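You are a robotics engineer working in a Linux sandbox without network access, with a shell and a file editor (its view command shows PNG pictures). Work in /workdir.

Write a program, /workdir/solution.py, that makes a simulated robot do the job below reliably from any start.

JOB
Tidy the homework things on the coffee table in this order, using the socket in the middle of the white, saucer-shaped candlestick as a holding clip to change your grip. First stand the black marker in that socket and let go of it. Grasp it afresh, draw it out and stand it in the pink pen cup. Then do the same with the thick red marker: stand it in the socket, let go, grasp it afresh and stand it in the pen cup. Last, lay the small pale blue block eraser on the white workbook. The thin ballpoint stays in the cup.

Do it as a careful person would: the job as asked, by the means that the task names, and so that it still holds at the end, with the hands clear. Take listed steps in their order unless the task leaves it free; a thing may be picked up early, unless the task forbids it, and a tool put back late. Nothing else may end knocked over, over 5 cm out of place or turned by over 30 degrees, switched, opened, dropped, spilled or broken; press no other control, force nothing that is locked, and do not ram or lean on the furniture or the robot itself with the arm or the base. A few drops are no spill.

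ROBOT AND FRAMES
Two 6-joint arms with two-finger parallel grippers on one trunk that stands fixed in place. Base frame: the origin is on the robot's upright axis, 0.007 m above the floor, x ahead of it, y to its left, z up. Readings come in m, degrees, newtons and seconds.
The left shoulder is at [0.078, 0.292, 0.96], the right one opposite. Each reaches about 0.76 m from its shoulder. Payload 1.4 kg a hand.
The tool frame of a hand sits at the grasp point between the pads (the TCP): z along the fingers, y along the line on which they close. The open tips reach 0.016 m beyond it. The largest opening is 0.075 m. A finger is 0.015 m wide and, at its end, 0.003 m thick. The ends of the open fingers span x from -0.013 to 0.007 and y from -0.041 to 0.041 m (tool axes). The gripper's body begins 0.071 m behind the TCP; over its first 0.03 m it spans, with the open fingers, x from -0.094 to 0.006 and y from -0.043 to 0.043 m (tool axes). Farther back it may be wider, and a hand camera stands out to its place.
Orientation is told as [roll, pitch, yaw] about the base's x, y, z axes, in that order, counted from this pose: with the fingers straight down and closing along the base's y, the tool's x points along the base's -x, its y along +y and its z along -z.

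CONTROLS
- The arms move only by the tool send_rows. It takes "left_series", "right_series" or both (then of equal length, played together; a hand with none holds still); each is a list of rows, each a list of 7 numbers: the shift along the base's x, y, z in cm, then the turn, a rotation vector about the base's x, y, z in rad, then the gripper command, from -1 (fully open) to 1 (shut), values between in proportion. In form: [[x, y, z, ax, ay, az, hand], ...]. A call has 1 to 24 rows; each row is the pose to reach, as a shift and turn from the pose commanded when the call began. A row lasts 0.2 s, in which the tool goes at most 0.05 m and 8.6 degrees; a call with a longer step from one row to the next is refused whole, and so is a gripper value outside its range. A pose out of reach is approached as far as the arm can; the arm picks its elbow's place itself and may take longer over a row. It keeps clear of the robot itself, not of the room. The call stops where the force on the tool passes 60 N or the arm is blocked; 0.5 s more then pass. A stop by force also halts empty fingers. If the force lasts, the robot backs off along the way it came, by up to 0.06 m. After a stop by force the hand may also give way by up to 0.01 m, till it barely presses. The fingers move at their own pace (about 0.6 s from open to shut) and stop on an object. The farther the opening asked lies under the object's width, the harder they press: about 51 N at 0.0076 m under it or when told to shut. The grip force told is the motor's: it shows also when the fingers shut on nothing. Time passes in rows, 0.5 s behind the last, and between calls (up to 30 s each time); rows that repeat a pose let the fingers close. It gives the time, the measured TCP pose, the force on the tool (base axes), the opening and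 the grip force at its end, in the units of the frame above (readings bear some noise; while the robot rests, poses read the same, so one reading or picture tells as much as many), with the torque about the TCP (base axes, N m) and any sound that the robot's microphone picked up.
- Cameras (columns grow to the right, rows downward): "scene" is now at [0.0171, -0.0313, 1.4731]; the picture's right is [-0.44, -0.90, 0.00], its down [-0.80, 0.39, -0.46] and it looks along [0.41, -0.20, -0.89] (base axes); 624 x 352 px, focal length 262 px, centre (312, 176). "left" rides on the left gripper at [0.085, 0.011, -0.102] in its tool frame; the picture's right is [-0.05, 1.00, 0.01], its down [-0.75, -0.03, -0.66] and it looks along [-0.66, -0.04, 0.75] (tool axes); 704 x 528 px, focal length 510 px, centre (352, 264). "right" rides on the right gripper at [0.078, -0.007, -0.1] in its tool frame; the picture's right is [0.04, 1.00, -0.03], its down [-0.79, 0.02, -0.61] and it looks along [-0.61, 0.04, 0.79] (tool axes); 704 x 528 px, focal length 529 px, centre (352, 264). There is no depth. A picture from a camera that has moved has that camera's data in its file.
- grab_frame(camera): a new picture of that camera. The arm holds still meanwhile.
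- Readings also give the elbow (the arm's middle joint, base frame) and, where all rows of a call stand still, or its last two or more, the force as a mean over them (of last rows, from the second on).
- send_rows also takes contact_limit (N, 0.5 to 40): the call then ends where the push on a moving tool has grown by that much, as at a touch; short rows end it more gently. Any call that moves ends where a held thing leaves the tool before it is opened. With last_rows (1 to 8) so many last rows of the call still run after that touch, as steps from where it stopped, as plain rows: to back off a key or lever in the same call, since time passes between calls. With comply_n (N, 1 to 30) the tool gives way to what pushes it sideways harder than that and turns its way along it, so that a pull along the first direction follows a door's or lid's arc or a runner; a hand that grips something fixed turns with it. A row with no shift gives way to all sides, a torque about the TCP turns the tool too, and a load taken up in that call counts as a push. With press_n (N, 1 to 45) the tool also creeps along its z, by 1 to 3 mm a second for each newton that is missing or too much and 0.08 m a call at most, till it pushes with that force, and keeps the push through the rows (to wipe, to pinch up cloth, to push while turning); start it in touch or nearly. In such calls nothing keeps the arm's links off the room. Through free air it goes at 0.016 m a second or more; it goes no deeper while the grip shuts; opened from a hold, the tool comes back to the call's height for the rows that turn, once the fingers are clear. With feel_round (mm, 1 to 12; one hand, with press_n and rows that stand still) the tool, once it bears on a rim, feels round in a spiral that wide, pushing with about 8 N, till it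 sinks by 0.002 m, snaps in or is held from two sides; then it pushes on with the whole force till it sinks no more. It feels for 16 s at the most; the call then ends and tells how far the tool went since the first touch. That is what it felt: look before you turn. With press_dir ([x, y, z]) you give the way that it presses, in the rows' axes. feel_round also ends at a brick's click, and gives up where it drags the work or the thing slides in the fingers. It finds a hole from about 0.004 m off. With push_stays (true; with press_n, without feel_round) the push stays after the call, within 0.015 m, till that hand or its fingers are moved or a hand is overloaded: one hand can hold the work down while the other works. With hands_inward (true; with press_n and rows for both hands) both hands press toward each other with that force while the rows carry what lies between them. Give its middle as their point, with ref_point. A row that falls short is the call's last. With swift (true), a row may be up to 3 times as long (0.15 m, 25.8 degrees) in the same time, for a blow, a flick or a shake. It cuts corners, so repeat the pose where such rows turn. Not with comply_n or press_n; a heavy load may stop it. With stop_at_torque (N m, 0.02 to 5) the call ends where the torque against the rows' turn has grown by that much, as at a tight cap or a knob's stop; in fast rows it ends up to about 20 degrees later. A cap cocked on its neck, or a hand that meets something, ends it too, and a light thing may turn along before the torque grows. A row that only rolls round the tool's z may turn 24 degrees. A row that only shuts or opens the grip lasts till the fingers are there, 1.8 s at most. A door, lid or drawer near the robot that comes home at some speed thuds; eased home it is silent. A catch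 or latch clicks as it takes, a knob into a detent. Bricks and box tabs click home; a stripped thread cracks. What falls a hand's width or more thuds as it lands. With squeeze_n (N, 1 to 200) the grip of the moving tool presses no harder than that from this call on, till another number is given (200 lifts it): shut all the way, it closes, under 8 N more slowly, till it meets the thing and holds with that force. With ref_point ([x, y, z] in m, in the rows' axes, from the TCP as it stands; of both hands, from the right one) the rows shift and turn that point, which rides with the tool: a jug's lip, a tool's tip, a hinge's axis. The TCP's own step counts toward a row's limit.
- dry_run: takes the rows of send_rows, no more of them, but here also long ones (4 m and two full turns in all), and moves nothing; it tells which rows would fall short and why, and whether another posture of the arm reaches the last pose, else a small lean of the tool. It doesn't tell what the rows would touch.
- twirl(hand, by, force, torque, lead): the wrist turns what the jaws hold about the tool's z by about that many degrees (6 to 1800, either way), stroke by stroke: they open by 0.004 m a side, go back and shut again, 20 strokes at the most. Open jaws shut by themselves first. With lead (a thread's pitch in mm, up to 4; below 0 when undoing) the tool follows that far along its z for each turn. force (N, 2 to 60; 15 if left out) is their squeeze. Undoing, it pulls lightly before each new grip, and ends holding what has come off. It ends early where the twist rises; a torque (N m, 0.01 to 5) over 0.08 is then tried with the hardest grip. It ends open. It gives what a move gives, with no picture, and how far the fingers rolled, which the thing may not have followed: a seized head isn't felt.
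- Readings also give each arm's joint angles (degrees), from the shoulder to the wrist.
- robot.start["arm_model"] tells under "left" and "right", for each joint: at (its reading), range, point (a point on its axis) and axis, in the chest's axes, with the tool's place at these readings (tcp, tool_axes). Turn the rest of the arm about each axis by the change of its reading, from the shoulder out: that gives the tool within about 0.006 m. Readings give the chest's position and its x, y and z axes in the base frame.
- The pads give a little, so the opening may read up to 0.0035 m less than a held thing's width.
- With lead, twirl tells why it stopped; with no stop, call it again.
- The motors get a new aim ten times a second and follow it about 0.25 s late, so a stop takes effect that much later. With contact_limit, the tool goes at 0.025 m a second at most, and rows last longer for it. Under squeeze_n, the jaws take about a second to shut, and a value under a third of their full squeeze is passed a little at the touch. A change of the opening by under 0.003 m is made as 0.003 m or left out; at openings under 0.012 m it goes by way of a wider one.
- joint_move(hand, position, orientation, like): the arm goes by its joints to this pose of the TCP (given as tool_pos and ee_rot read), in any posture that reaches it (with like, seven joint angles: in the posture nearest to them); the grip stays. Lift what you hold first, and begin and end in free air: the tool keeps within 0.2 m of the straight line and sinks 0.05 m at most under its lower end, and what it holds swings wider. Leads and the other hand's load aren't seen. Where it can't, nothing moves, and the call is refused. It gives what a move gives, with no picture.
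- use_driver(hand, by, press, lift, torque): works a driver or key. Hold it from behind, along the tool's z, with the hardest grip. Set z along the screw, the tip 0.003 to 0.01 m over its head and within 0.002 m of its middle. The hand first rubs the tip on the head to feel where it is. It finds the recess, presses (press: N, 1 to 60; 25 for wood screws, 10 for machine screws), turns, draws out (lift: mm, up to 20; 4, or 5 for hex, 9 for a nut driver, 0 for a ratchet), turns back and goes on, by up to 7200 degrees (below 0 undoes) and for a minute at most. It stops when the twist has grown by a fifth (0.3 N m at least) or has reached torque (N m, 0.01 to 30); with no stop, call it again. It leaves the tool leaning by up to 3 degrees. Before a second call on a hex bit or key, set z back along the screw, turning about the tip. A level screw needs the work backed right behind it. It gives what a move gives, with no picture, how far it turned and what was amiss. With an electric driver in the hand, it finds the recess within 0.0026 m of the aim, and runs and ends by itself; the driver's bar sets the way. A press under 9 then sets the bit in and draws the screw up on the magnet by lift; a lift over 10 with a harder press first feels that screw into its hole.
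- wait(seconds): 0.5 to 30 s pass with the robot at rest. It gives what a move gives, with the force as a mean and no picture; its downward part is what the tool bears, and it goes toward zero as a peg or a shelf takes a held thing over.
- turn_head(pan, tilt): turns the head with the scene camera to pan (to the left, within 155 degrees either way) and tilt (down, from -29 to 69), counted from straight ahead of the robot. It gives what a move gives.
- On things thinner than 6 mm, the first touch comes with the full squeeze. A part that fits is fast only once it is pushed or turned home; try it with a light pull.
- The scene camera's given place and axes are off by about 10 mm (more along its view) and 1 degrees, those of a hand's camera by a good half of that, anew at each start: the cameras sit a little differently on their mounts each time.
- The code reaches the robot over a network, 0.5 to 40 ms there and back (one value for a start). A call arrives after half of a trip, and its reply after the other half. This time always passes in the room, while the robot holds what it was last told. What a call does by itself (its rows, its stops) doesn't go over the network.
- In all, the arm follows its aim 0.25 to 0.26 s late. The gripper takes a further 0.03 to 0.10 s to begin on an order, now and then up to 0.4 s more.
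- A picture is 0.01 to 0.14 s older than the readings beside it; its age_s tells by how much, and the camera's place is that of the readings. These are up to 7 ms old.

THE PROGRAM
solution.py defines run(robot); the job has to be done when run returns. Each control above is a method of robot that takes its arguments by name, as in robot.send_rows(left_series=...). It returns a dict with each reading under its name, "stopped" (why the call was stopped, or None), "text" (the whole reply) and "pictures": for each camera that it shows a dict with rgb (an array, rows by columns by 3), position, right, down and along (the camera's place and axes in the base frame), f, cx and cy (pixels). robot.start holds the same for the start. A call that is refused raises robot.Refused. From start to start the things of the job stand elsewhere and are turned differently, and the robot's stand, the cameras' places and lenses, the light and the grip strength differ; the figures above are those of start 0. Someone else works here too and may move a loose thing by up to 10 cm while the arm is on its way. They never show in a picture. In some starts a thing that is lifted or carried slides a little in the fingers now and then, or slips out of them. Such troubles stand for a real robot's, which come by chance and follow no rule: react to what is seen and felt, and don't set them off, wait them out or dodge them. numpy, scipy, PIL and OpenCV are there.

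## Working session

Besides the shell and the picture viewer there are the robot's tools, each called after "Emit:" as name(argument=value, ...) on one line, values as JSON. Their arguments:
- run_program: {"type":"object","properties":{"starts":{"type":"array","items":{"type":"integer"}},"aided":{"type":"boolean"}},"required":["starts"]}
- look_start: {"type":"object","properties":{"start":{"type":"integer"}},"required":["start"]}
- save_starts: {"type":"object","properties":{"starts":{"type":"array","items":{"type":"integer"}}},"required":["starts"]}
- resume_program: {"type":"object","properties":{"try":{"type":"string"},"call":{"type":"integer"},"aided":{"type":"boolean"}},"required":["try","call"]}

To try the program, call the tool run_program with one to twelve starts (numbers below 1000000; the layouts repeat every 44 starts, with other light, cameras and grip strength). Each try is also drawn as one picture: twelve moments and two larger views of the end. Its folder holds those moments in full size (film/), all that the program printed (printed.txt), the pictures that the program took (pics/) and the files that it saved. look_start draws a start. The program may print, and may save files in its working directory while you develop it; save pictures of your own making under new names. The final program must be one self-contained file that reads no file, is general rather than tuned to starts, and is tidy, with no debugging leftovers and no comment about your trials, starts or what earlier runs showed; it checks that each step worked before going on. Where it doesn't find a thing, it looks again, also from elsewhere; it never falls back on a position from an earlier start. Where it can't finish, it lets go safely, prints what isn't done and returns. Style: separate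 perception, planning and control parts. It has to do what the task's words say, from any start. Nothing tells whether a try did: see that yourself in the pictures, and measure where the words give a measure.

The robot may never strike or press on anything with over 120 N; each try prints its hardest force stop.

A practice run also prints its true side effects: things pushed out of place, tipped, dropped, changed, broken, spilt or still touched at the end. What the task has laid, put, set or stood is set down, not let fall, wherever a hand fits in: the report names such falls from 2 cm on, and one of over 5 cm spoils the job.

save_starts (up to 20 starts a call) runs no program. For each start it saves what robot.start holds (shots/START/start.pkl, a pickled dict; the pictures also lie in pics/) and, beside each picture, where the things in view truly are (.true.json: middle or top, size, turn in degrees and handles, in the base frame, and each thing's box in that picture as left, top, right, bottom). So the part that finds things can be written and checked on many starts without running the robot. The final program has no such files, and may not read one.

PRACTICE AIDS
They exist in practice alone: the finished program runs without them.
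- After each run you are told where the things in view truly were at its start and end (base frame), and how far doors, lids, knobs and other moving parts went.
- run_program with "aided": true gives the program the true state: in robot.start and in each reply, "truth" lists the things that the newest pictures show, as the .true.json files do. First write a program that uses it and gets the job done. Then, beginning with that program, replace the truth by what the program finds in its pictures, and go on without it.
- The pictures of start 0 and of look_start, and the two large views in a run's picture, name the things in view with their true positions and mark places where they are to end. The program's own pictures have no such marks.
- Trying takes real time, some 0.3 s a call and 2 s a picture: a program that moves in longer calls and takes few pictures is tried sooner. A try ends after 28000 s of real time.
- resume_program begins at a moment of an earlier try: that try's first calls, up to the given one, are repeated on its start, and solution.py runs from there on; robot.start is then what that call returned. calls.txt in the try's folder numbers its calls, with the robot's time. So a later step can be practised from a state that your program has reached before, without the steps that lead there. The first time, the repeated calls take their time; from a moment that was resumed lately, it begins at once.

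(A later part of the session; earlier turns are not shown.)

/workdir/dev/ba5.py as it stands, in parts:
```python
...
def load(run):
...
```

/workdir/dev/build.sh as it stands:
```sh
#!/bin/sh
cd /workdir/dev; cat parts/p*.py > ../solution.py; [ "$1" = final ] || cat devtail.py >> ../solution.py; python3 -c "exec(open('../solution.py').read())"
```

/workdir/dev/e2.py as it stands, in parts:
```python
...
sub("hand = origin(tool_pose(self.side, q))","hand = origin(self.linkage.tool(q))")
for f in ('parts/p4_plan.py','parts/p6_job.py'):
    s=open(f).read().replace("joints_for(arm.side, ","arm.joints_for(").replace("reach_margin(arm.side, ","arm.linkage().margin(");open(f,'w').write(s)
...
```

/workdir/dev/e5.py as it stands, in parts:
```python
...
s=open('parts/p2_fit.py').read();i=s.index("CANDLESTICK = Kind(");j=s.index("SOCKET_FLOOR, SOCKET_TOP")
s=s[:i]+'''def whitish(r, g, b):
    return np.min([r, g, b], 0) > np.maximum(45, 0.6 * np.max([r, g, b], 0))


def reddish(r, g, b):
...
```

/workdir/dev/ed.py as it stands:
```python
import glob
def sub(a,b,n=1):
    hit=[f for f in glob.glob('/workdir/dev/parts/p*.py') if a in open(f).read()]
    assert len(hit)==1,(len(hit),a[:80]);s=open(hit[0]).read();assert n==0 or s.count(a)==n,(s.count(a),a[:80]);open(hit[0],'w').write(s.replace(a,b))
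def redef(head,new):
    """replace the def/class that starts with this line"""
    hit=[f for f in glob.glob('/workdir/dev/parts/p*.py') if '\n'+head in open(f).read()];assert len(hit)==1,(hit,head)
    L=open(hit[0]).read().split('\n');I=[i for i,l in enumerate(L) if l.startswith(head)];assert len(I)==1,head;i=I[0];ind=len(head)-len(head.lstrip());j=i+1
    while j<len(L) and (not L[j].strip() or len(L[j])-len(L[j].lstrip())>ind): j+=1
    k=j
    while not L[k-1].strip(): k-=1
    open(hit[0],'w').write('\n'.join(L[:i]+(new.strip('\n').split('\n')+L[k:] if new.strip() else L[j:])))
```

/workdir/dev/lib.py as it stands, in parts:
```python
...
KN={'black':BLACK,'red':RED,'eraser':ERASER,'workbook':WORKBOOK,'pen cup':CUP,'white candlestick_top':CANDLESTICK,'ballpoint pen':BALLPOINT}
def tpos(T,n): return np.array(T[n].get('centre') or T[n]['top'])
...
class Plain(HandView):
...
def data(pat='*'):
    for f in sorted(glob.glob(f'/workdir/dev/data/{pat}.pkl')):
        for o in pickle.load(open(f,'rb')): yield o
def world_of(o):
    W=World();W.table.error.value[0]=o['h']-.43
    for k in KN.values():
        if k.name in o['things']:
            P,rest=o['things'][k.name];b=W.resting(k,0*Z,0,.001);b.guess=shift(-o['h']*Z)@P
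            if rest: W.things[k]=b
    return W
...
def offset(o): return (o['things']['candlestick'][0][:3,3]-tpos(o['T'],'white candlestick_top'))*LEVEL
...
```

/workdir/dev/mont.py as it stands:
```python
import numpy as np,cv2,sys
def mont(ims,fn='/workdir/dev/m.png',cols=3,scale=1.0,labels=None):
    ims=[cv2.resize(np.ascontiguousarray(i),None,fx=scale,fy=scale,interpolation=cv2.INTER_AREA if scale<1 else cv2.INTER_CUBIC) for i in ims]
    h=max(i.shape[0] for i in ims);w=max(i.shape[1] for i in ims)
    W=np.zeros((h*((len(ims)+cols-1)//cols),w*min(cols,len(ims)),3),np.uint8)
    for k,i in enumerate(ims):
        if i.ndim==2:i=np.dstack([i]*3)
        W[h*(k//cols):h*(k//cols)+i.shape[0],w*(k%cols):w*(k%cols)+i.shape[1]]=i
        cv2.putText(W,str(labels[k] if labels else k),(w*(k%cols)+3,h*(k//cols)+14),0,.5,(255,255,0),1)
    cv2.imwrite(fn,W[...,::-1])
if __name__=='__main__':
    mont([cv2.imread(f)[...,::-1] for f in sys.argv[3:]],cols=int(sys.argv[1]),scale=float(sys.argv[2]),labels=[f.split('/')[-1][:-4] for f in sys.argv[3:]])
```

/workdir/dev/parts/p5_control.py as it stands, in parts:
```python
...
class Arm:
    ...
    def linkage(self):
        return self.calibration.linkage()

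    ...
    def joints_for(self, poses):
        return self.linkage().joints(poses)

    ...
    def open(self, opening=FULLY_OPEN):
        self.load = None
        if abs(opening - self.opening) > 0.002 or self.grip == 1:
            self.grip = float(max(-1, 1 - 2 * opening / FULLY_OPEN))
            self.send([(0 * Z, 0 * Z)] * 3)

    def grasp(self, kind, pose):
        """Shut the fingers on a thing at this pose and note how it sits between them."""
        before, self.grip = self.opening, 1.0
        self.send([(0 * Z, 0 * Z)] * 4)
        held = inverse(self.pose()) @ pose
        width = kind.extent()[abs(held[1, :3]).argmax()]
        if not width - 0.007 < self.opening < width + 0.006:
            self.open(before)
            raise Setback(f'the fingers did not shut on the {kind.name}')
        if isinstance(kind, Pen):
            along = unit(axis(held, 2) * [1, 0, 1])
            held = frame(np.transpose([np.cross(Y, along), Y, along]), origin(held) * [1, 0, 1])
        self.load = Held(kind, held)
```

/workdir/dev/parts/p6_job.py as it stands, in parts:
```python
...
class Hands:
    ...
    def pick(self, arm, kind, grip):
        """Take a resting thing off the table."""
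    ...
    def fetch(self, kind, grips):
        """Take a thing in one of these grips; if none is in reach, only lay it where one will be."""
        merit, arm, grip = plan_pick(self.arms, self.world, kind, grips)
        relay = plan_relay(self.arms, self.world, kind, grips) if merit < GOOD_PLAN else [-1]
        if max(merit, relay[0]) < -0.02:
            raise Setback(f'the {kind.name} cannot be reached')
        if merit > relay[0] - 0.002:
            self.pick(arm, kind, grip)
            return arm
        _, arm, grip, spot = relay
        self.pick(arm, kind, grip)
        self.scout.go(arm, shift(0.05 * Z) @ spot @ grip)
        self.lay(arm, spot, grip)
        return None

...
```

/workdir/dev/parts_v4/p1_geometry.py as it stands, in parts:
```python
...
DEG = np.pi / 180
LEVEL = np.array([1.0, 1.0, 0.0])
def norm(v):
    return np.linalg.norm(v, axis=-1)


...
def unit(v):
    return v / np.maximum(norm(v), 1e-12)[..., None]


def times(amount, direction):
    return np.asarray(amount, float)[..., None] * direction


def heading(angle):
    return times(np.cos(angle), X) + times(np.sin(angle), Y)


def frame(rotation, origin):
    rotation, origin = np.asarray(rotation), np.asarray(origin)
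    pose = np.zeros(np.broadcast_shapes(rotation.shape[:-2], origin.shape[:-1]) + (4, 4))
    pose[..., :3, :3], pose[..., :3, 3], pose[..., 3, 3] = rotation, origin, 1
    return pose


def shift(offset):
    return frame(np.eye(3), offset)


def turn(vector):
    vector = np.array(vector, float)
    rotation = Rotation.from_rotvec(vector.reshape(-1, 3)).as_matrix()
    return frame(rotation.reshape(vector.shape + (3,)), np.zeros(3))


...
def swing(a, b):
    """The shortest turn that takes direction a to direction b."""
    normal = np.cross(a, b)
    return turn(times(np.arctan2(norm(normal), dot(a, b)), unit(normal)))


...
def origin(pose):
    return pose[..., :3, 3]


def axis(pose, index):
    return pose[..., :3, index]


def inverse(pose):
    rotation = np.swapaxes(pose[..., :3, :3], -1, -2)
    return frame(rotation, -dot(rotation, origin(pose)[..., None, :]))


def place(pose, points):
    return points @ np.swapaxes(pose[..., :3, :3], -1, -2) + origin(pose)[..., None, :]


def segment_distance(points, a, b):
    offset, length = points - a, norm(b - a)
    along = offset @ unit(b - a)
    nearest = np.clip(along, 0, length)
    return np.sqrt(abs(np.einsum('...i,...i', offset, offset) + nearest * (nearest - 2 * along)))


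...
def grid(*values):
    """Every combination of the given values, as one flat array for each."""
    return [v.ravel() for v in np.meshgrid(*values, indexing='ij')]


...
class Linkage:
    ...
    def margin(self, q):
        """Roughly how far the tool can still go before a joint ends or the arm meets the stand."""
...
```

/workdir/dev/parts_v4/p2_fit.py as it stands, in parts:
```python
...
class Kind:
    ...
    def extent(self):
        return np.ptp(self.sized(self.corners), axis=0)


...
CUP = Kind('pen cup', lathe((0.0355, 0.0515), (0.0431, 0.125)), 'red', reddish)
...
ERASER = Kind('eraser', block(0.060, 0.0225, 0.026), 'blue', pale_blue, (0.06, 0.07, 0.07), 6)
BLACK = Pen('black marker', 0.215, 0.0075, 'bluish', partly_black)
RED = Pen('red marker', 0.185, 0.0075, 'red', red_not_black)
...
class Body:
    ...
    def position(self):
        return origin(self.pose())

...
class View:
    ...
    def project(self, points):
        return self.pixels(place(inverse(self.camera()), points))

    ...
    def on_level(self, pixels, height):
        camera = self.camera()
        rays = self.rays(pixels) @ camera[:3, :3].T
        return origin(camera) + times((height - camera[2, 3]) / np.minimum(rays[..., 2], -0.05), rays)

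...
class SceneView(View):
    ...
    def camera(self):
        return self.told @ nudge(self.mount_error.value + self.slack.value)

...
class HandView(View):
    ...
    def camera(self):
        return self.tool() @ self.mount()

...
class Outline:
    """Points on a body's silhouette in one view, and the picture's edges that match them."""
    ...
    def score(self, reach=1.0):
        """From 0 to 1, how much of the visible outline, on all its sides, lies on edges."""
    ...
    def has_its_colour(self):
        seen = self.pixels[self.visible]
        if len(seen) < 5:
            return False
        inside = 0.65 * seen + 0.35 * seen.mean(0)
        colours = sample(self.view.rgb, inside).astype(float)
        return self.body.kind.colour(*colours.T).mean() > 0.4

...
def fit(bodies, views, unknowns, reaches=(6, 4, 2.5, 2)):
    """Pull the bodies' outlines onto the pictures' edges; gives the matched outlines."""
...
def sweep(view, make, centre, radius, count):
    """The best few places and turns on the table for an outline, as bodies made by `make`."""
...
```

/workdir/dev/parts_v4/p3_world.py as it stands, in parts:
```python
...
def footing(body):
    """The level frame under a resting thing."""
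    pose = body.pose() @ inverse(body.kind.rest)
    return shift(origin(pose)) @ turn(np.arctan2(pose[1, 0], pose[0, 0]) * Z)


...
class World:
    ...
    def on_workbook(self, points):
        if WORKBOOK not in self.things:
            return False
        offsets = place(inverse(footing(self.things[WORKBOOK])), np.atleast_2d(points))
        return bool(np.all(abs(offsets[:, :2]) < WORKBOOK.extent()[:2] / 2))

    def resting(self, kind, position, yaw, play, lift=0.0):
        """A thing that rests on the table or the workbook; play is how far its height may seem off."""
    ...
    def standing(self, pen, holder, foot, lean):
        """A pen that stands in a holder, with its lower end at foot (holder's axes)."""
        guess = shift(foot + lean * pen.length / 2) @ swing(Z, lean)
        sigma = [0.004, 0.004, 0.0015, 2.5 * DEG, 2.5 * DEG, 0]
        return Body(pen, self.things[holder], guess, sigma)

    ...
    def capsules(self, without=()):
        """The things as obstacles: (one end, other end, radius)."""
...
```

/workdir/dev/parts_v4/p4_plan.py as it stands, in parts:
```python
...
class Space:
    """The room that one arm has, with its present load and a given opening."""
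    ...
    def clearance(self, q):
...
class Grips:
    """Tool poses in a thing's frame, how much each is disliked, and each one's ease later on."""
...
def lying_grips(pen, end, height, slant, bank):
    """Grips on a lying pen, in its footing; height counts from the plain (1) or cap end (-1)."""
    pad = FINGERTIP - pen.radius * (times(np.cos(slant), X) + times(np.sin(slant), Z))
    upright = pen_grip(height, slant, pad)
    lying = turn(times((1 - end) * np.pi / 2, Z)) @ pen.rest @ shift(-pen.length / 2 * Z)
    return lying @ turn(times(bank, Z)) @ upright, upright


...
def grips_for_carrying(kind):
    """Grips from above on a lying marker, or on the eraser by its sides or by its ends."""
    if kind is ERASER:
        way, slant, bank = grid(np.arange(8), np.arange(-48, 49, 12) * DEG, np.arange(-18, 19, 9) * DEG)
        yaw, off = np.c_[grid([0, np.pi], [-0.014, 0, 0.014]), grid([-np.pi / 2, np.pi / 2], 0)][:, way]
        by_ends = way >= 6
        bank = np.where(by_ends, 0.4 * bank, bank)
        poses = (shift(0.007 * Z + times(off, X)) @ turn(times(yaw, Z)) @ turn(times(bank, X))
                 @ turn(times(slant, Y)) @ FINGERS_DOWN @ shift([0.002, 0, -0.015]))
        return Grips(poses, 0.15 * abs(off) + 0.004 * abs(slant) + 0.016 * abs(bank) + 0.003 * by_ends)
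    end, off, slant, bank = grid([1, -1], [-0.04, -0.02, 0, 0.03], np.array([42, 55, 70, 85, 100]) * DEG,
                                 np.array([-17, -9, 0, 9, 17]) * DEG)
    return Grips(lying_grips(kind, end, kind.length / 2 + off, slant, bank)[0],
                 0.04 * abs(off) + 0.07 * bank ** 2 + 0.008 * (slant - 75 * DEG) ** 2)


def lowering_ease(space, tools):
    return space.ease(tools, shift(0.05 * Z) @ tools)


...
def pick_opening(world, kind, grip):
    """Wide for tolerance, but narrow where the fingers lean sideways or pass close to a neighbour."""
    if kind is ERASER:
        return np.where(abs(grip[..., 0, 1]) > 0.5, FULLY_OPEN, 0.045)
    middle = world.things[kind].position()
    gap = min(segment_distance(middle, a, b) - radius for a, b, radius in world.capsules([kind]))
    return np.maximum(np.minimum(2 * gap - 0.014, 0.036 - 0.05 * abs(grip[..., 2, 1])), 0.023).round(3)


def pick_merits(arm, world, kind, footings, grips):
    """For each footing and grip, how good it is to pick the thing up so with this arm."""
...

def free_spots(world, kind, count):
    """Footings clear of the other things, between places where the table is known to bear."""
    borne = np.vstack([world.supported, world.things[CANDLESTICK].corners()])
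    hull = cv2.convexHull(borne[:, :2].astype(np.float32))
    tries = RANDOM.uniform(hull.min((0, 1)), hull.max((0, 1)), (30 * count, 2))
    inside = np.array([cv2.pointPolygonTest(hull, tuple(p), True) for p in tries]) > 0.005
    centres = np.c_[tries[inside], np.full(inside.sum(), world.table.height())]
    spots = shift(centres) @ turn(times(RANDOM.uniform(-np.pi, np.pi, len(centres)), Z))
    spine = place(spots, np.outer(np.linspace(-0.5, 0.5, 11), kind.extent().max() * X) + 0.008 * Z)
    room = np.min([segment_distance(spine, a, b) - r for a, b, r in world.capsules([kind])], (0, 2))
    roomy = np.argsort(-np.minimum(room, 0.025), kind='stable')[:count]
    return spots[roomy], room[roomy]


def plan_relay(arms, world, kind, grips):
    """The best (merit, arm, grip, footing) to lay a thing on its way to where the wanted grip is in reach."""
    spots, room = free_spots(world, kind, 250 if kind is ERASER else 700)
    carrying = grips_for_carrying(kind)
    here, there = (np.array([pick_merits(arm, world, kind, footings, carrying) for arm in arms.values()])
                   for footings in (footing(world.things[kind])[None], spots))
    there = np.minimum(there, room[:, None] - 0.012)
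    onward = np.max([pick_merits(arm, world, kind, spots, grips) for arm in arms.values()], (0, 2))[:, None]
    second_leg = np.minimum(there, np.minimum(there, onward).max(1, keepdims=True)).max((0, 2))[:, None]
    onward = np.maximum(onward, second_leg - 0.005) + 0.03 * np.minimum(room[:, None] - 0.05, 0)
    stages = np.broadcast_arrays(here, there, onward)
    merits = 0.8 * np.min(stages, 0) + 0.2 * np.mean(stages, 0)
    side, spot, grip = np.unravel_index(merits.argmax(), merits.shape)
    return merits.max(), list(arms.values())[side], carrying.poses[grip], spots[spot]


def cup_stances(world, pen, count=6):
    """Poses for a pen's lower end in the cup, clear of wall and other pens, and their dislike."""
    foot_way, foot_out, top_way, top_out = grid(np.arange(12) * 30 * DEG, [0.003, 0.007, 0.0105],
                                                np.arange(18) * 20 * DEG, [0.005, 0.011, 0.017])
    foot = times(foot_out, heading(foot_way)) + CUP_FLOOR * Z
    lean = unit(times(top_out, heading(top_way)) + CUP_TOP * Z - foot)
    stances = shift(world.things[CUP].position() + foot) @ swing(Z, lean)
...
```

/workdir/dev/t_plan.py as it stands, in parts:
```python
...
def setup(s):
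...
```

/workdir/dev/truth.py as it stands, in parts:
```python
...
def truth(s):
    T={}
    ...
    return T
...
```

```bash
cd /workdir/dev && export OMP_NUM_THREADS=1 && cat > t_er.py <<'EOF'
from lib import *
import collections
old=ERASER.colour
def new(r,g,b): return old(r,g,b)|(np.min([r,g,b],0)>215)
R=[]
for n,o in enumerate(data(sys.argv[1])):
    if not o['done'] or o['load'] or 'eraser' not in o['T'] or 'candlestick' not in o['things']: continue
    v=Plain(o);W=world_of(o);ERASER.size.value=o.get('esize',np.zeros(3))
    t=tpos(o['T'],'eraser')+offset(o)
    if W.on_workbook(t): continue
    c=v.on_level(np.array([352.,170]),o['h'])
    if norm(c-origin(v.camera()))<.2 or norm(c-origin(v.camera()))>.6: continue
    vis=Outline(W.resting(ERASER,t,o['T']['eraser']['yaw']*DEG,.001),v).visible.mean()
    if vis<.9 and n%3: continue
    G=sweep(v,lambda at,yaw:W.resting(ERASER,at,yaw,.005),c,.2,5)
    rows=[]
    for b in G:
        fit([b],[v],[b.error]);O=Outline(b,v);s=O.score()
        ERASER.colour=old;a=O.has_its_colour();ERASER.colour=new;k=O.has_its_colour()
        rows.append((s,a,k,norm((b.position()-t)*LEVEL)))
    R.append((o['run'],o['i'],vis,rows))
pickle.dump(R,open('/tmp/er%s.pkl'%sys.argv[2],'wb'))
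EOF
(timeout 560 python3 t_er.py '016*' a & timeout 560 python3 t_er.py '01[34]*' b; wait); python3 - <<'EOF'
import pickle,collections
R=sum((pickle.load(open('/tmp/er%s.pkl'%k,'rb')) for k in 'ab'),[])
for j in(1,2):
    C=collections.Counter();F=[];M=[]
    for run,i,vis,rows in R:
        ok=[r for r in rows if r[j] and r[0]>.45];b=max(ok,default=None)
        k='none' if not b else 'true' if b[3]<.015 else 'false'
        C[vis>.9,k]+=1
        if k=='false':F.append('%s:%d %.2f %.0f'%(run.replace('start',''),i,b[0],b[3]*1e3))
        if k=='none' and vis>.9:M.append('%s:%d'%(run.replace('start',''),i))
    print(dict(C));print(F[:30]);print(M[:30])
EOF
```

```text
{(np.False_, 'false'): 32, (np.True_, 'true'): 351, (np.False_, 'none'): 183, (np.True_, 'none'): 116, (np.True_, 'false'): 14, (np.False_, 'true'): 49}
['016_1:6 0.50 397', '016_1:41 0.48 25', '016_12:45 0.56 134', '016_12:52 0.50 206', '016_14:37 0.71 586', '016_14:43 0.61 32', '016_14:220 0.47 356', '016_15:29 0.67 22', '016_18:15 0.65 448', '016_18:137 0.58 110', '016_18:183 0.61 414', '016_19:6 0.50 428', '016_19:93 0.51 430', '016_19:133 0.54 269', '016_5:237 0.48 453', '016_6:133 0.51 389', '016_7:48 0.52 137', '013_0:44 0.47 390', '013_0:193 0.53 356', '013_16:137 0.47 350', '013_2:274 0.48 260', '013_2:287 0.48 385', '013_4:29 0.54 196', '013_4:254 0.63 68', '014_1:6 0.46 368', '014_1:253 0.59 360', '014_1:315 0.48 362', '014_10:27 0.50 439', '014_10:40 0.49 431', '014_10:136 0.71 141']
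['016_1:15', '016_12:9', '016_12:43', '016_13:43', '016_13:142', '016_14:135', '016_15:8', '016_15:13', '016_15:15', '016_15:207', '016_15:209', '016_15:214', '016_15:220', '016_15:226', '016_15:234', '016_15:240', '016_15:244', '016_15:248', '016_15:261', '016_15:269', '016_18:10', '016_18:29', '016_18:34', '016_18:222', '016_19:32', '016_19:222', '016_3:27', '016_3:29', '016_3:35', '016_3:119']
{(np.False_, 'false'): 33, (np.True_, 'true'): 379, (np.False_, 'none'): 182, (np.True_, 'none'): 86, (np.True_, 'false'): 16, (np.False_, 'true'): 49}
['016_1:6 0.50 397', '016_1:41 0.48 25', '016_12:45 0.56 134', '016_12:52 0.50 206', '016_14:37 0.71 586', '016_14:43 0.61 32', '016_14:220 0.47 356', '016_15:29 0.67 22', '016_15:75 0.48 330', '016_18:15 0.65 448', '016_18:29 0.54 524', '016_18:137 0.58 110', '016_18:183 0.61 414', '016_19:6 0.50 428', '016_19:93 0.51 430', '016_19:133 0.54 269', '016_5:237 0.48 453', '016_6:133 0.51 389', '016_7:48 0.52 137', '013_0:44 0.47 390', '013_0:193 0.53 356', '013_16:137 0.47 350', '013_2:274 0.48 260', '013_2:287 0.48 385', '013_4:29 0.54 196', '013_4:254 0.63 68', '014_1:6 0.46 368', '014_1:253 0.59 360', '014_1:315 0.48 362', '014_10:27 0.50 439']
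['016_1:15', '016_12:9', '016_12:43', '016_13:43', '016_13:142', '016_14:135', '016_15:8', '016_18:10', '016_18:34', '016_18:222', '016_19:32', '016_19:222', '016_3:27', '016_3:29', '016_3:35', '016_3:119', '016_3:121', '016_3:123', '016_5:10', '016_5:27', '016_5:108', '016_6:45', '016_6:178', '016_6:217', '016_7:138', '013_0:29', '013_0:46', '013_0:48', '013_0:136', '013_0:238']
```

```bash
cd /workdir/dev && export OMP_NUM_THREADS=1 && cat > e15.py <<'EOF'
from ed import *
redef('def pale_blue(r, g, b):','''
def pale_blue(r, g, b):
    """Blue, or washed out by the sun."""
    return (b > 50) & (b > 0.98 * r) & (g > 0.98 * r) | (np.min([r, g, b], 0) > 215)
''')
EOF
python3 e15.py; python3 - <<'EOF'
from lib import *
R=sum((pickle.load(open('/tmp/er%s.pkl'%k,'rb')) for k in 'ab'),[])
ims=[];lab=[];DD={};n=0
for run,i,vis,rows in R:
    ok=[r for r in rows if r[2] and r[0]>.45];b=max(ok,default=None)
    if vis>.9 and (not b or b[3]>.015):
        if run not in DD: DD[run]={o['i']:o for o in data(run)}
        o=DD[run][i];v=Plain(o);t=tpos(o['T'],'eraser')+offset(o);c=v.on_level(np.array([352.,170]),o['h'])
        if abs(c-t)[:2].max()>.19: continue
        n+=1
        u=v.project(t[None])[0];im=cv2.getRectSubPix(v.rgb,(150,150),tuple(map(float,u)));ims.append(im)
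        tt=[r for r in rows if r[3]<.015];lab.append('%s:%d %s'%(run[2:].replace('start',''),i,'%.2f%s'%(tt[0][0],'c'*(not tt[0][2])) if tt else '-'))
print(n);mont(ims[:48],cols=12,labels=lab,scale=1)
EOF
```

```text
38
```

View /workdir/dev/m.png

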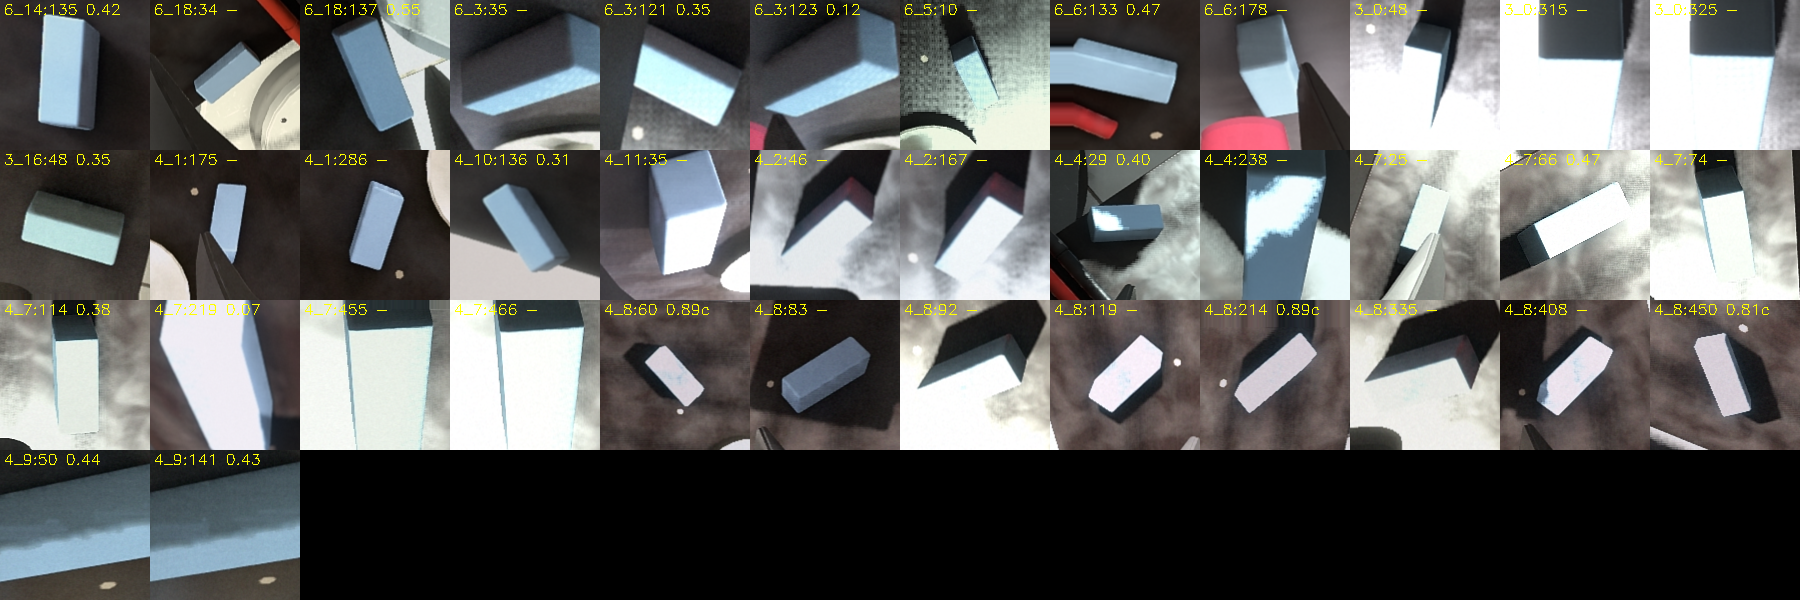

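```bash
cd /workdir/dev && export OMP_NUM_THREADS=1 && python3 - <<'EOF'
from ed import *
sub("(np.min([r, g, b], 0) > 215)","(np.min([r, g, b], 0) > 175)")
EOF
cat t_plan.py; cat ../runs/016_start13/printed.txt | sort | uniq -c; python3 ev.py 016_13 | cut -c1-1700; ls ../shots/13/pics
```

```text
from lib import *
class R: pass
def setup(s):
    T=tr.truth(s);r=R();r.start=tr.start(s);A={k:Arm(r,k) for k in SIDES};A['left'].other=A['right'];A['right'].other=A['left']
    for k,a in A.items(): a.told_joints=parked(k)
    W=World();W.table.error.value[0]=T['coffee table']['foot_top_z'][1]-.43
    for n,k in KN.items():
        if k is BALLPOINT or n not in T: continue
        W.things[k]=W.resting(k,tpos(T,n),np.radians(T[n]['yaw']-(90 if n in('red','black','eraser') else 0)),.001);W.supported.append(tpos(T,n))
    if 'ballpoint pen' in T: d=unit((tpos(T,'ballpoint pen')-tpos(T,'pen cup'))*LEVEL);W.things[BALLPOINT]=W.standing(BALLPOINT,CUP,-.012*d,unit(Z+.4*d))
    return T,A,W
if __name__=='__main__':
  for s in (range(int(sys.argv[1]),44,2) if len(sys.argv)==2 else map(int,sys.argv[1:])):
    T,A,W=setup(s);o=f'{s:2d}';t=time.time()
    for k in (BLACK,RED,ERASER):
        if k not in W.things: continue
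        g=grips_for_workbook(A,W) if k is ERASER else grips_for_socket(A,W,k)
        m,a,G=plan_pick(A,W,k,g);o+=f' | {a.side[0]}{m*1000:5.1f} {"D" if G[0,0]<0 and k is not ERASER else " "}{np.degrees(np.arcsin(-G[2,2])):2.0f}'
        if m<.004:
            m,a,G,S=plan_relay(A,W,k,g);o+=f' relay {a.side[0]}{m*1000:4.1f}'
        else:o+=' '*12
        if k is not ERASER:
            W.things[k]=W.standing(k,CANDLESTICK,.005*Z,unit(Z+.22*heading(s)));m,a,G=plan_regrasp(A,W,k);o+=f' re {a.side[0]}{m*1000:4.1f} {np.degrees(np.arcsin(G[2,0])):3.0f}';d=heading(s*2.+k.length*100);W.things[k]=W.standing(k,CUP,-.012*d,unit(Z+.38*d))
    print(o,'%.0fs'%(time.time()-t))
      1 Not done, as the right arm has no clear way: stand the red marker in the cup; lay the eraser on the workbook.
      1 Trying again: the fingers did not shut on the black marker.
      6 Trying again: the right arm has no clear way.
43 ds(bp cup) 0.78; 43 advance_marker(black) !! the fingers did not shut on the black; 47 plan_pick(black)>-0.1094 right; 47 plan_relay(black)>0.0054 left; 55 td(left)>-0.0051; 59 grasp(left black:0.49) !! the fingers did not shut on the black; 67 plan_pick(black)>-0.1814 right; 67 plan_relay(black)>0.0111 left; 73 td(left)>-0.0010; 78 grasp(left black:0.50); 83 td(left)>-0.0002; 96 plan_pick(black)>0.0120 right; 105 td(right)>0.0000; 110 grasp(right black:0.55); 115 mh(black:0.00) 0.57 t1; 118 mh(black:0.00) 0.50 t1; 121 mh(black:0.00) 0.50 t2; 131 td(right lean0)>0.0013; 144 ds(black cs) 0.66 t21; 144 plan_regrasp(black)>0.0117 right; 150 grasp(right black:0.69); 157 mh(black:0.00) 0.52 t3; 159 td(right lean3)>0.0000; 185 ds(black cup) 0.72 t1; 185 ds(bp cup) 0.59; 185 advance_marker(red) !! the right arm has no clear way; 187 plan_pick(red)>-0.1376 right; 187 plan_relay(red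)>-0.0170 right; 187 advance_marker(red) !! the right arm has no clear way; 189 plan_pick(red)>-0.1394 right; 189 plan_relay(red)>-0.0164 right; 189 advance_marker(red) !! the right arm has no clear way; 191 plan_pick(red)>-0.1367 right; 191 plan_relay(red)>-0.0122 right; 191 advance_marker(red) !! the right arm has no clear way; 193 plan_pick(red)>-0.1362 right; 193 plan_relay(red)>-0.0083 right; 193 advance_marker(red) !! the right arm has no clear way; 195 plan_pick(red)>-0.1366 right; 195 plan_relay(red)>-0.0080 right; 195 advance_marker(red) !! the right arm has no clear way; 197 plan_pick(red)>-0.1351 right; 197 plan_relay(red)>-0.0054 right; 197 advance_marker(red) !! the right arm has no clear way; 199 plan_pick(red)>-0.1374 right; 199 plan_relay(red)>-0.0164 right; 
000_left.json
000_left.png
000_left.true.json
000_right.json
000_right.png
000_right.true.json
000_scene.json
000_scene.png
000_scene.true.json
```

Emit:
look_start(start=13)

```text
t: 0.0
left_tool_pos: [0.3807, 0.113, 0.6848]
left_ee_rot: [0.0, -0.7, -0.2]
left_contact_force: [-0.1, 0.6, 0.1]
left_ft_torque: [-0.02, -0.03, 0.01]
left_gripper_width: 0.0749
left_grip_force: 0.1
left_joint angles: [27.3, 55.1, 0.0, 96.0, 28.3, 90.3, 27.1]
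left_elbow: [0.2701, 0.1909, 1.1109]
right_tool_pos: [0.4546, -0.1921, 0.7209]
right_ee_rot: [0.6, -0.3, 0.0]
right_contact_force: [0.2, -0.5, -0.1]
right_ft_torque: [0.02, -0.01, 0.01]
right_gripper_width: 0.0749
right_grip_force: 0.0
right_joint angles: [13.7, 57.0, 0.0, 81.1, 41.4, 89.5, 13.6]
right_elbow: [0.295, -0.243, 1.104]
chest position: [-0.0001, 0.0, 0.96]
chest axes: [[1.0, 0.0, 0.0], [0.0, 1.0, 0.0], [0.0, 0.0, 1.0]]
head pan, tilt: [25.2, 60.9]
pictures: runs/017_start13/pics/000_scene.png, runs/017_start13/pics/000_right.png, runs/017_start13/pics/000_left.png
```

```bash
cd /workdir/dev && export OMP_NUM_THREADS=1 && python3 - <<'EOF'
from lib import *
D={o['i']:o for o in data('016_start13')}
ims=[cv2.resize(cv2.imread(f'../shots/{s}/pics/000_scene.png')[30:280,150:500,::-1],None,fx=2,fy=2) for s in (13,57)]
ims=[cv2.resize(i,(704,528)) for i in ims]+[Plain(D[i]).rgb for i in (47,187)]
mont(ims,cols=2,labels=['13','57','47','187'],scale=.9)
for s in (13,57,101,32):
    T=tr.truth(s);print(s,{k:(tuple(np.round(tpos(T,k),3).tolist()),T[k].get('yaw')) for k in KN if k in T})
EOF
```

```text
13 {'black': ((0.562, 0.018, 0.449), 87.0), 'red': ((0.563, -0.052, 0.449), 87.0), 'eraser': ((0.574, -0.199, 0.454), 5.0), 'workbook': ((0.381, 0.268, 0.448), 6.0), 'pen cup': ((0.391, -0.08, 0.504), 128.0), 'white candlestick_top': ((0.381, -0.23, 0.447), -132.0), 'ballpoint pen': ((0.376, -0.093, 0.528), 127.0)}
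57 {'black': ((0.562, 0.018, 0.449), 87.0), 'red': ((0.563, -0.052, 0.449), 87.0), 'eraser': ((0.574, -0.199, 0.454), 5.0), 'workbook': ((0.381, 0.268, 0.448), 6.0), 'pen cup': ((0.391, -0.08, 0.504), 128.0), 'white candlestick_top': ((0.381, -0.23, 0.447), -132.0), 'ballpoint pen': ((0.376, -0.093, 0.528), 127.0)}
101 {'black': ((0.562, 0.018, 0.449), 87.0), 'red': ((0.563, -0.052, 0.449), 87.0), 'eraser': ((0.574, -0.199, 0.454), 5.0), 'workbook': ((0.381, 0.268, 0.448), 6.0), 'pen cup': ((0.391, -0.08, 0.504), 128.0), 'white candlestick_top': ((0.381, -0.23, 0.447), -132.0), 'ballpoint pen': ((0.376, -0.093, 0.528), 127.0)}
32 {'black': ((0.537, 0.084, 0.447), 94.0), 'red': ((0.551, 0.062, 0.447), 94.0), 'eraser': ((0.566, -0.078, 0.454), 132.0), 'workbook': ((0.354, 0.33, 0.447), -175.0), 'pen cup': ((0.356, -0.02, 0.503), -159.0), 'white candlestick_top': ((0.408, -0.157, 0.445), -176.0), 'ballpoint pen': ((0.363, -0.038, 0.527), -160.0)}
```

View /workdir/dev/m.png

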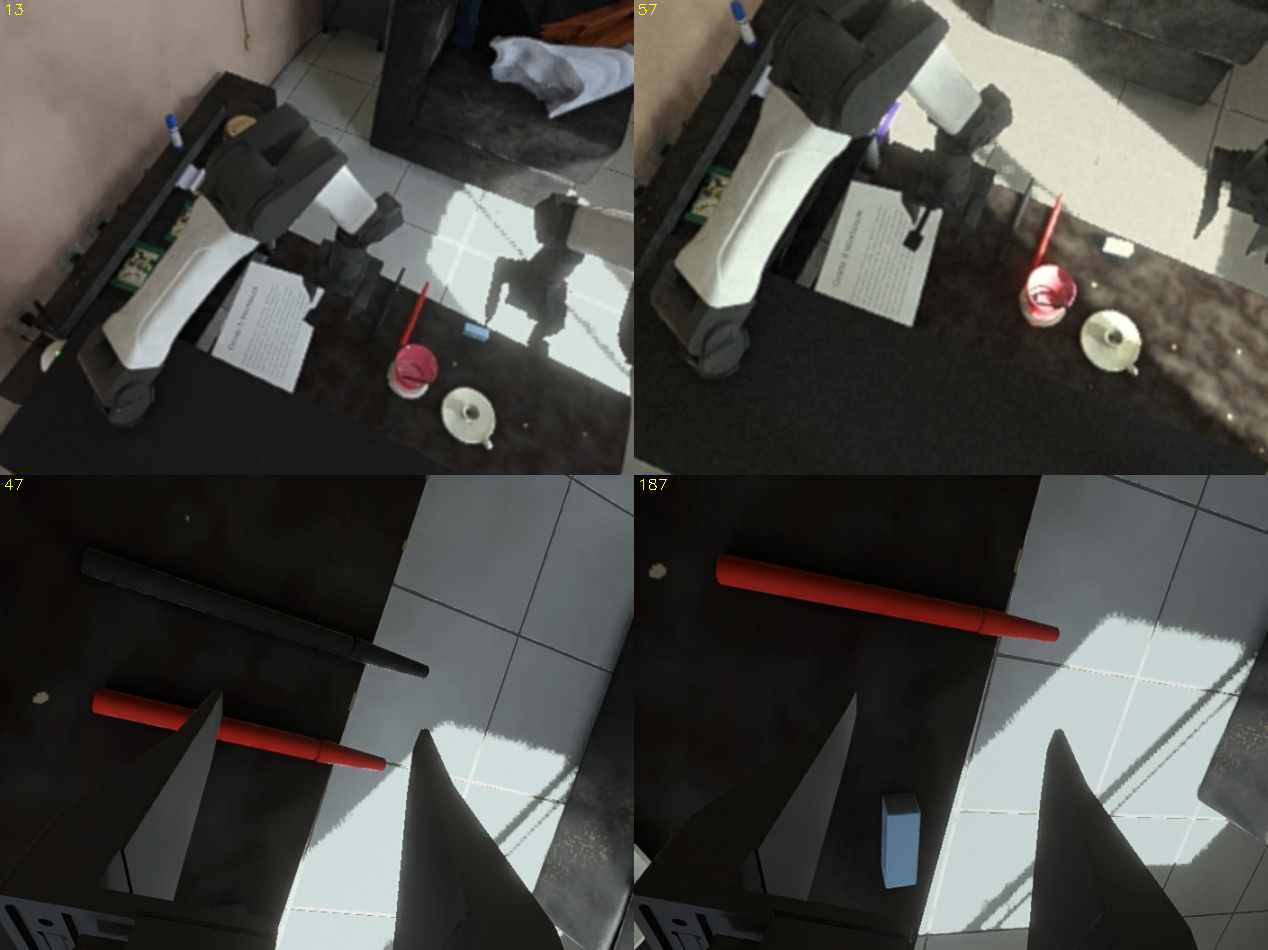

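```bash
cd /workdir/dev && export OMP_NUM_THREADS=1 && cat > t13.py <<'EOF'
from t_plan import *
T,A,W=setup(13)
del W.things[BLACK]
for h in (0,np.pi):
  d=heading(h);W.things[BLACK]=W.standing(BLACK,CUP,-.012*d,unit(Z+.38*d))
  k=RED
  end,off,slant,bank,yaw=grid([1,-1],np.arange(-.07,.071,.02),np.arange(30,121,10)*DEG,np.arange(-36,37,9)*DEG,np.arange(-30,31,15)*DEG)
  P=lying_grips(k,end,k.length/2+off,slant,bank)[0]
  c=times(end*off,X);P=shift(c)@turn(times(yaw,Z))@shift(-c)@P
  for a in A.values():
    e=lowering_ease(Space(a,W,.025,without=[k]),footing(W.things[k])@P)
    e2=lowering_ease(Space(a,W,.025,without=[k]),shift(.004*Z)@footing(W.things[k])@P)
    for nm,m in (('yaw0 b18',(yaw==0)&(abs(bank)<19*DEG)),('yaw0',yaw==0),('yaw15',(abs(yaw)<16*DEG)&(abs(bank)<19*DEG)),('yaw30',abs(bank)<19*DEG)):
        for E in (e,e2):
            i=np.where(m,E-.002*abs(bank)-.01*abs(off),-1).argmax();print('%d %s %s %.1f end%d off%.2f s%.0f b%.0f y%.0f'%(h,a.side,nm,E[i]*1e3,end[i],off[i],slant[i]/DEG,bank[i]/DEG,yaw[i]/DEG),end=' || ')
        print()
EOF
python3 t13.py
```

```text
0 left yaw0 b18 -3.4 end-1 off0.07 s60 b18 y0 || 0 left yaw0 b18 -3.4 end-1 off0.07 s60 b18 y0 || 
0 left yaw0 6.2 end-1 off0.07 s60 b36 y0 || 0 left yaw0 10.0 end-1 off0.07 s60 b36 y0 || 
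0 left yaw15 1.9 end-1 off0.07 s50 b18 y-15 || 0 left yaw15 12.0 end-1 off0.05 s50 b18 y-15 || 
0 left yaw30 9.7 end-1 off0.07 s50 b18 y-30 || 0 left yaw30 12.0 end-1 off0.05 s50 b18 y-15 || 
0 right yaw0 b18 -3.6 end-1 off0.03 s30 b9 y0 || 0 right yaw0 b18 -1.3 end-1 off0.07 s70 b0 y0 || 
0 right yaw0 -3.6 end-1 off0.03 s30 b9 y0 || 0 right yaw0 -1.3 end-1 off0.07 s70 b0 y0 || 
0 right yaw15 -0.4 end-1 off0.01 s50 b-9 y-15 || 0 right yaw15 0.4 end-1 off0.03 s50 b0 y-15 || 
0 right yaw30 4.8 end-1 off0.03 s50 b-9 y-30 || 0 right yaw30 9.2 end-1 off0.03 s50 b-9 y-30 || 
3 left yaw0 b18 -3.4 end-1 off0.07 s60 b18 y0 || 3 left yaw0 b18 -3.4 end-1 off0.07 s60 b18 y0 || 
3 left yaw0 6.2 end-1 off0.07 s60 b36 y0 || 3 left yaw0 10.0 end-1 off0.07 s60 b36 y0 || 
3 left yaw15 1.9 end-1 off0.07 s50 b18 y-15 || 3 left yaw15 12.0 end-1 off0.05 s50 b18 y-15 || 
3 left yaw30 9.7 end-1 off0.07 s50 b18 y-30 || 3 left yaw30 12.0 end-1 off0.05 s50 b18 y-15 || 
3 right yaw0 b18 -3.6 end-1 off0.03 s30 b9 y0 || 3 right yaw0 b18 -1.3 end-1 off0.07 s70 b0 y0 || 
3 right yaw0 -3.6 end-1 off0.03 s30 b9 y0 || 3 right yaw0 -1.3 end-1 off0.07 s70 b0 y0 || 
3 right yaw15 -0.4 end-1 off0.01 s50 b-9 y-15 || 3 right yaw15 0.4 end-1 off0.03 s50 b0 y-15 || 
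3 right yaw30 4.8 end-1 off0.03 s50 b-9 y-30 || 3 right yaw30 9.2 end-1 off0.03 s50 b-9 y-30 || 
```

```bash
cd /workdir/dev && export OMP_NUM_THREADS=1 && cat > e16.py <<'EOF'
from ed import *
sub("[-0.04, -0.02, 0, 0.03], np.array([42, 55, 70, 85, 100]) * DEG,\n                                 np.array([-17, -9, 0, 9, 17]) * DEG)",
    "[-0.04, -0.02, 0, 0.03, 0.06],\n                                 np.array([42, 55, 70, 85, 100]) * DEG, np.array([-14, -7, 0, 7, 14]) * DEG)")
sub("0.04 * abs(off) + 0.07 * bank ** 2","0.04 * abs(off) + 0.1 * bank ** 2")
sub('''    return np.maximum(np.minimum(2 * gap - 0.014, 0.036 - 0.05 * abs(grip[..., 2, 1])), 0.023).round(3)
''','''    wide = np.minimum(2 * gap - 0.014, 0.036 - 0.05 * abs(grip[..., 2, 1]))
    return (np.maximum(wide, 0.023) + 0.025 * abs(grip[..., 0, 1])).round(3)
''')
sub('''def free_spots(world, kind, count):''','''def room_at(world, kind, footings):
    """How far the other things are from the middle line of one that lies at these footings."""
    spine = place(footings, np.outer(np.linspace(-0.5, 0.5, 11), kind.extent().max() * X) + 0.008 * Z)
    return np.min([segment_distance(spine, a, b) - r for a, b, r in world.capsules([kind])], (0, 2))


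def skewed(world, kind, grips, skew):
    """These grips with the hand turned about the upright, so that the fingers turn the thing as they shut."""
    pivots = shift(origin(grips.poses) * X)
    turns = pivots @ turn(skew * Z) @ inverse(pivots)
    cramped = np.maximum(0.025 - room_at(world, kind, footing(world.things[kind]) @ turns), 0)
    return Grips(turns @ grips.poses, grips.dislike + 0.008 * abs(skew) + cramped * bool(skew))


def free_spots(world, kind, count):''')
sub('''    spine = place(spots, np.outer(np.linspace(-0.5, 0.5, 11), kind.extent().max() * X) + 0.008 * Z)
    room = np.min([segment_distance(spine, a, b) - r for a, b, r in world.capsules([kind])], (0, 2))
''','''    room = room_at(world, kind, spots)
''')
redef('def plan_relay(arms, world, kind, grips):','''
def plan_relay(arms, world, kind, grips):
    """How to lay a thing on its way to where one of the wanted grips is in reach.

    Gives the merit, the arm, the grip to pick with, and the footing and grip to lay with.
    """
    spots, room = free_spots(world, kind, 250 if kind is ERASER else 700)
    carrying = grips_for_carrying(kind)
    picking = [skewed(world, kind, carrying, skew * DEG) for skew in ([0] if kind is ERASER else range(-36, 37, 12))]
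    here = np.array([[pick_merits(arm, world, kind, footing(world.things[kind])[None], way)[0] for way in picking]
                     for arm in arms.values()])
    there = np.array([pick_merits(arm, world, kind, spots, carrying) for arm in arms.values()])
    there = np.minimum(there, room[:, None] - 0.012)
    onward = np.max([pick_merits(arm, world, kind, spots, grips) for arm in arms.values()], (0, 2))[:, None]
    second_leg = np.minimum(there, np.minimum(there, onward).max(1, keepdims=True)).max((0, 2))[:, None]
    onward = np.maximum(onward, second_leg - 0.005) + 0.03 * np.minimum(room[:, None] - 0.05, 0)
    stages = np.broadcast_arrays(here.max(1, keepdims=True), there, onward)
    merits = 0.8 * np.min(stages, 0) + 0.2 * np.mean(stages, 0)
    side, spot, grip = np.unravel_index(merits.argmax(), merits.shape)
    way = picking[here[side, :, grip].argmax()]
    return merits.max(), list(arms.values())[side], way.poses[grip], spots[spot], carrying.poses[grip]
''')
sub('''        _, arm, grip, spot = relay
        self.pick(arm, kind, grip)
''','''        _, arm, first_grip, spot, grip = relay
        self.pick(arm, kind, first_grip)
''')
sub('''            along = unit(axis(held, 2) * [1, 0, 1])
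            held = frame(np.transpose([np.cross(Y, along), Y, along]), origin(held) * [1, 0, 1])
''','''            along = unit(axis(held, 2) * [1, 0, 1])
            middle = origin(swing(axis(held, 2), along) @ held) * [1, 0, 1]
            held = frame(np.transpose([np.cross(Y, along), Y, along]), middle)
''')
EOF
python3 e16.py && sed -i "s/m,a,G,S=plan_relay(A,W,k,g);o+=f' relay {a.side\[0\]}{m\*1000:4.1f}'/m,a,G,S,G2=plan_relay(A,W,k,g);o+=f' relay {a.side[0]}{m*1000:4.1f} sk{np.degrees(np.arcsin(G[0,1])):.0f} b{np.degrees(np.arcsin(G[2,1])):.0f} x{G[0,3]*1e3:.0f}'/" t_plan.py && (python3 t_plan.py 13 57 & python3 t_plan.py 32 33; wait)
```

```text
32 | r-131.6  72 relay l 7.6 sk-0 b-7 x-31 re r 9.9  10 | r-144.0  66 relay l 8.3 sk-0 b-7 x-5 re r 9.9  10 | l-80.2  90 relay r 5.2 sk0 b0 x-10 8s
33 | r 11.0  62             re r 9.0  10 | r 11.0  62             re r 8.9  10 | r 11.0  90             1s
13 | r-121.2  77 relay l 7.4 sk0 b-0 x-65 re r 9.8  10 | r-148.4  77 relay r-2.4 sk24 b7 x-35 re r 9.8  10 | l-80.2  90 relay r 4.0 sk-0 b-18 x5 8s
57 | r-121.2  77 relay l 6.4 sk0 b-0 x-65 re r 9.8  10 | r-148.4  77 relay r-2.9 sk24 b7 x-35 re r 9.8  10 | l-80.2  90 relay r 5.7 sk0 b18 x-2 9s
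```

```bash
cd /workdir/dev && export OMP_NUM_THREADS=1 && cat > t13.py <<'EOF'
from t_plan import *
T,A,W=setup(13)
d=heading(0);W.things[BLACK]=W.standing(BLACK,CUP,-.012*d,unit(Z+.38*d))
k=RED
end,off,slant,bank=grid([1,-1],np.arange(-.01,.076,.012),np.arange(30,91,6)*DEG,np.arange(-14,15,7)*DEG)
G=Grips(lying_grips(k,end,k.length/2+off,slant,bank)[0],0*off)
for sk in (-60,-48,-36,-24,-12,12,24,36):
  g=skewed(W,k,G,sk*DEG);print(sk,end=': ')
  for a in A.values():
    op=pick_opening(W,k,g.poses);m=pick_merits(a,W,k,footing(W.things[k])[None],g)[0];i=m.argmax()
    S=Space(a,W,op[i],without=[k]);P=footing(W.things[k])@g.poses[i];q=a.joints_for(np.array([P,shift(.05*Z)@P]))
    print('%s %.1f dl%.1f end%d off%.3f s%.0f b%.0f op%.0f'%(a.side,m[i]*1e3,g.dislike[i]*1e3,end[i],off[i],slant[i]/DEG,bank[i]/DEG,op[i]*1e3),S.linkage.margin(q)*2e3,S.clearance(q)*1e3,end=' || ')
  print()
EOF
python3 t13.py
```

```text
-60: left -40.6 dl34.8 end-1 off0.074 s30 b-14 op45 [ -2.  116.8] [-31.   -7.9] || right -44.7 dl41.7 end-1 off0.050 s84 b-14 op45 [ 0.4 48.6] [ 3.5 11.4] || 
-48: left -25.6 dl19.5 end-1 off0.050 s42 b-7 op48 [11.1 80.4] [-2.3  5.2] || right -8.8 dl8.4 end-1 off0.038 s60 b-14 op42 [ 2.5 51.9] [ 4.5 11.2] || 
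-36: left 0.2 dl5.0 end-1 off0.074 s48 b14 op38 [26.7 83.5] [7.2 8.8] || right -2.3 dl5.0 end-1 off0.026 s48 b-14 op38 [12.7 66.3] [ 5.1 11.1] || 
-24: left 0.1 dl3.4 end-1 off0.062 s48 b14 op34 [23.  79.8] [ 5.7 14.4] || right 5.6 dl3.4 end-1 off0.026 s48 b-7 op40 [11.4 64.4] [10.3 17. ] || 
-12: left 2.0 dl1.7 end-1 off0.050 s48 b14 op29 [ 5.9 68.5] [6.8 8.1] || right -7.9 dl1.7 end-1 off0.050 s48 b7 op35 [ 5.7 57.9] [-2.3 -2.3] || 
12: left -10.8 dl1.7 end-1 off0.062 s54 b14 op29 [-4.8 54.6] [-32.4 -32.4] || right -6.6 dl1.7 end-1 off-0.010 s36 b0 op41 [-1.3 87.4] [-28.6 -28.6] || 
24: left -11.2 dl3.4 end-1 off0.074 s54 b14 op34 [-3.7 53. ] [-48.5 -35.2] || right -8.7 dl3.4 end-1 off-0.010 s48 b0 op46 [-1.7 61.3] [-10.7 -10.7] || 
36: left -85.2 dl5.0 end1 off-0.010 s36 b7 op44 [-64. -64.] [35.9 44.5] || right 0.5 dl5.0 end-1 off0.002 s48 b-7 op44 [16.9 72.2] [7.4 7.4] || 
```

```bash
cd /workdir/dev && export OMP_NUM_THREADS=1 && cat > e17.py <<'EOF'
from ed import *
s=open('parts/p4_plan.py').read();a=s.index("    end, off, slant, bank = grid([1, -1]");b=s.index("def lowering_ease")
sub(s[a:b],'''    end, off, slant = grid([1, -1], np.arange(-0.045, 0.061, 0.015), np.arange(39, 100, 5) * DEG)
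    return Grips(lying_grips(kind, end, kind.length / 2 + off, slant, 0)[0],
                 0.04 * abs(off) + 0.008 * (slant - 75 * DEG) ** 2)


''')
redef('def skewed(world, kind, grips, skew):','''
def askew(world, kind, grips, skew, bank):
    """These grips with the hand rolled round the pen, and turned so that the shutting fingers turn the pen."""
    pivots = shift(origin(grips.poses) * X + origin(kind.rest))
    turns = pivots @ turn(skew * Z) @ turn(bank * X) @ inverse(pivots)
    cramped = np.maximum(0.025 - room_at(world, kind, footing(world.things[kind]) @ turns), 0)
    return Grips(turns @ grips.poses, grips.dislike + 0.008 * abs(skew) + 0.1 * bank ** 2 + cramped * bool(skew))
''')
sub('''    picking = [skewed(world, kind, carrying, skew * DEG) for skew in ([0] if kind is ERASER else range(-36, 37, 12))]
''','''    turns = zip(*grid(np.arange(-40, 41, 8) * DEG, np.arange(-14, 15, 7) * DEG))
    picking = [carrying] if kind is ERASER else [askew(world, kind, carrying, *angles) for angles in turns]
''')
EOF
python3 e17.py && (python3 t_plan.py 13 57 101 & python3 t_plan.py 32 32; wait)
```

```text
32 | r-131.6  72 relay l 7.8 sk0 b-7 x-2 re r 9.9  10 | r-144.0  66 relay l 8.6 sk0 b-0 x-6 re r 9.9  10 | l-80.2  90 relay r 5.2 sk0 b0 x-10 8s
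32 | r-131.6  72 relay l 8.0 sk0 b-0 x-4 re r 9.9  10 | r-144.0  66 relay l 8.7 sk0 b-0 x-20 re r 9.9  10 | l-80.2  90 relay r 7.0 sk0 b0 x-10 8s
13 | r-121.2  77 relay l 8.2 sk0 b-0 x-50 re r 9.8  10 | r-148.4  77 relay r 1.0 sk24 b7 x-37 re r 9.8  10 | l-80.2  90 relay r 4.0 sk-0 b-18 x5 8s
57 | r-121.2  77 relay l 6.5 sk0 b-0 x-50 re r 9.8  10 | r-148.4  77 relay r-1.2 sk24 b7 x-37 re r 9.8  10 | l-80.2  90 relay r 5.7 sk0 b18 x-2 8s
101 | r-121.2  77 relay l 8.0 sk0 b-0 x-64 re r 9.8  10 | r-148.4  77 relay r 1.0 sk24 b7 x-37 re r 9.8  10 | l-80.2  90 relay r 5.7 sk0 b18 x-2 8s
```

```bash
cd /workdir/dev && ./build.sh
```

```text
(no output)
```

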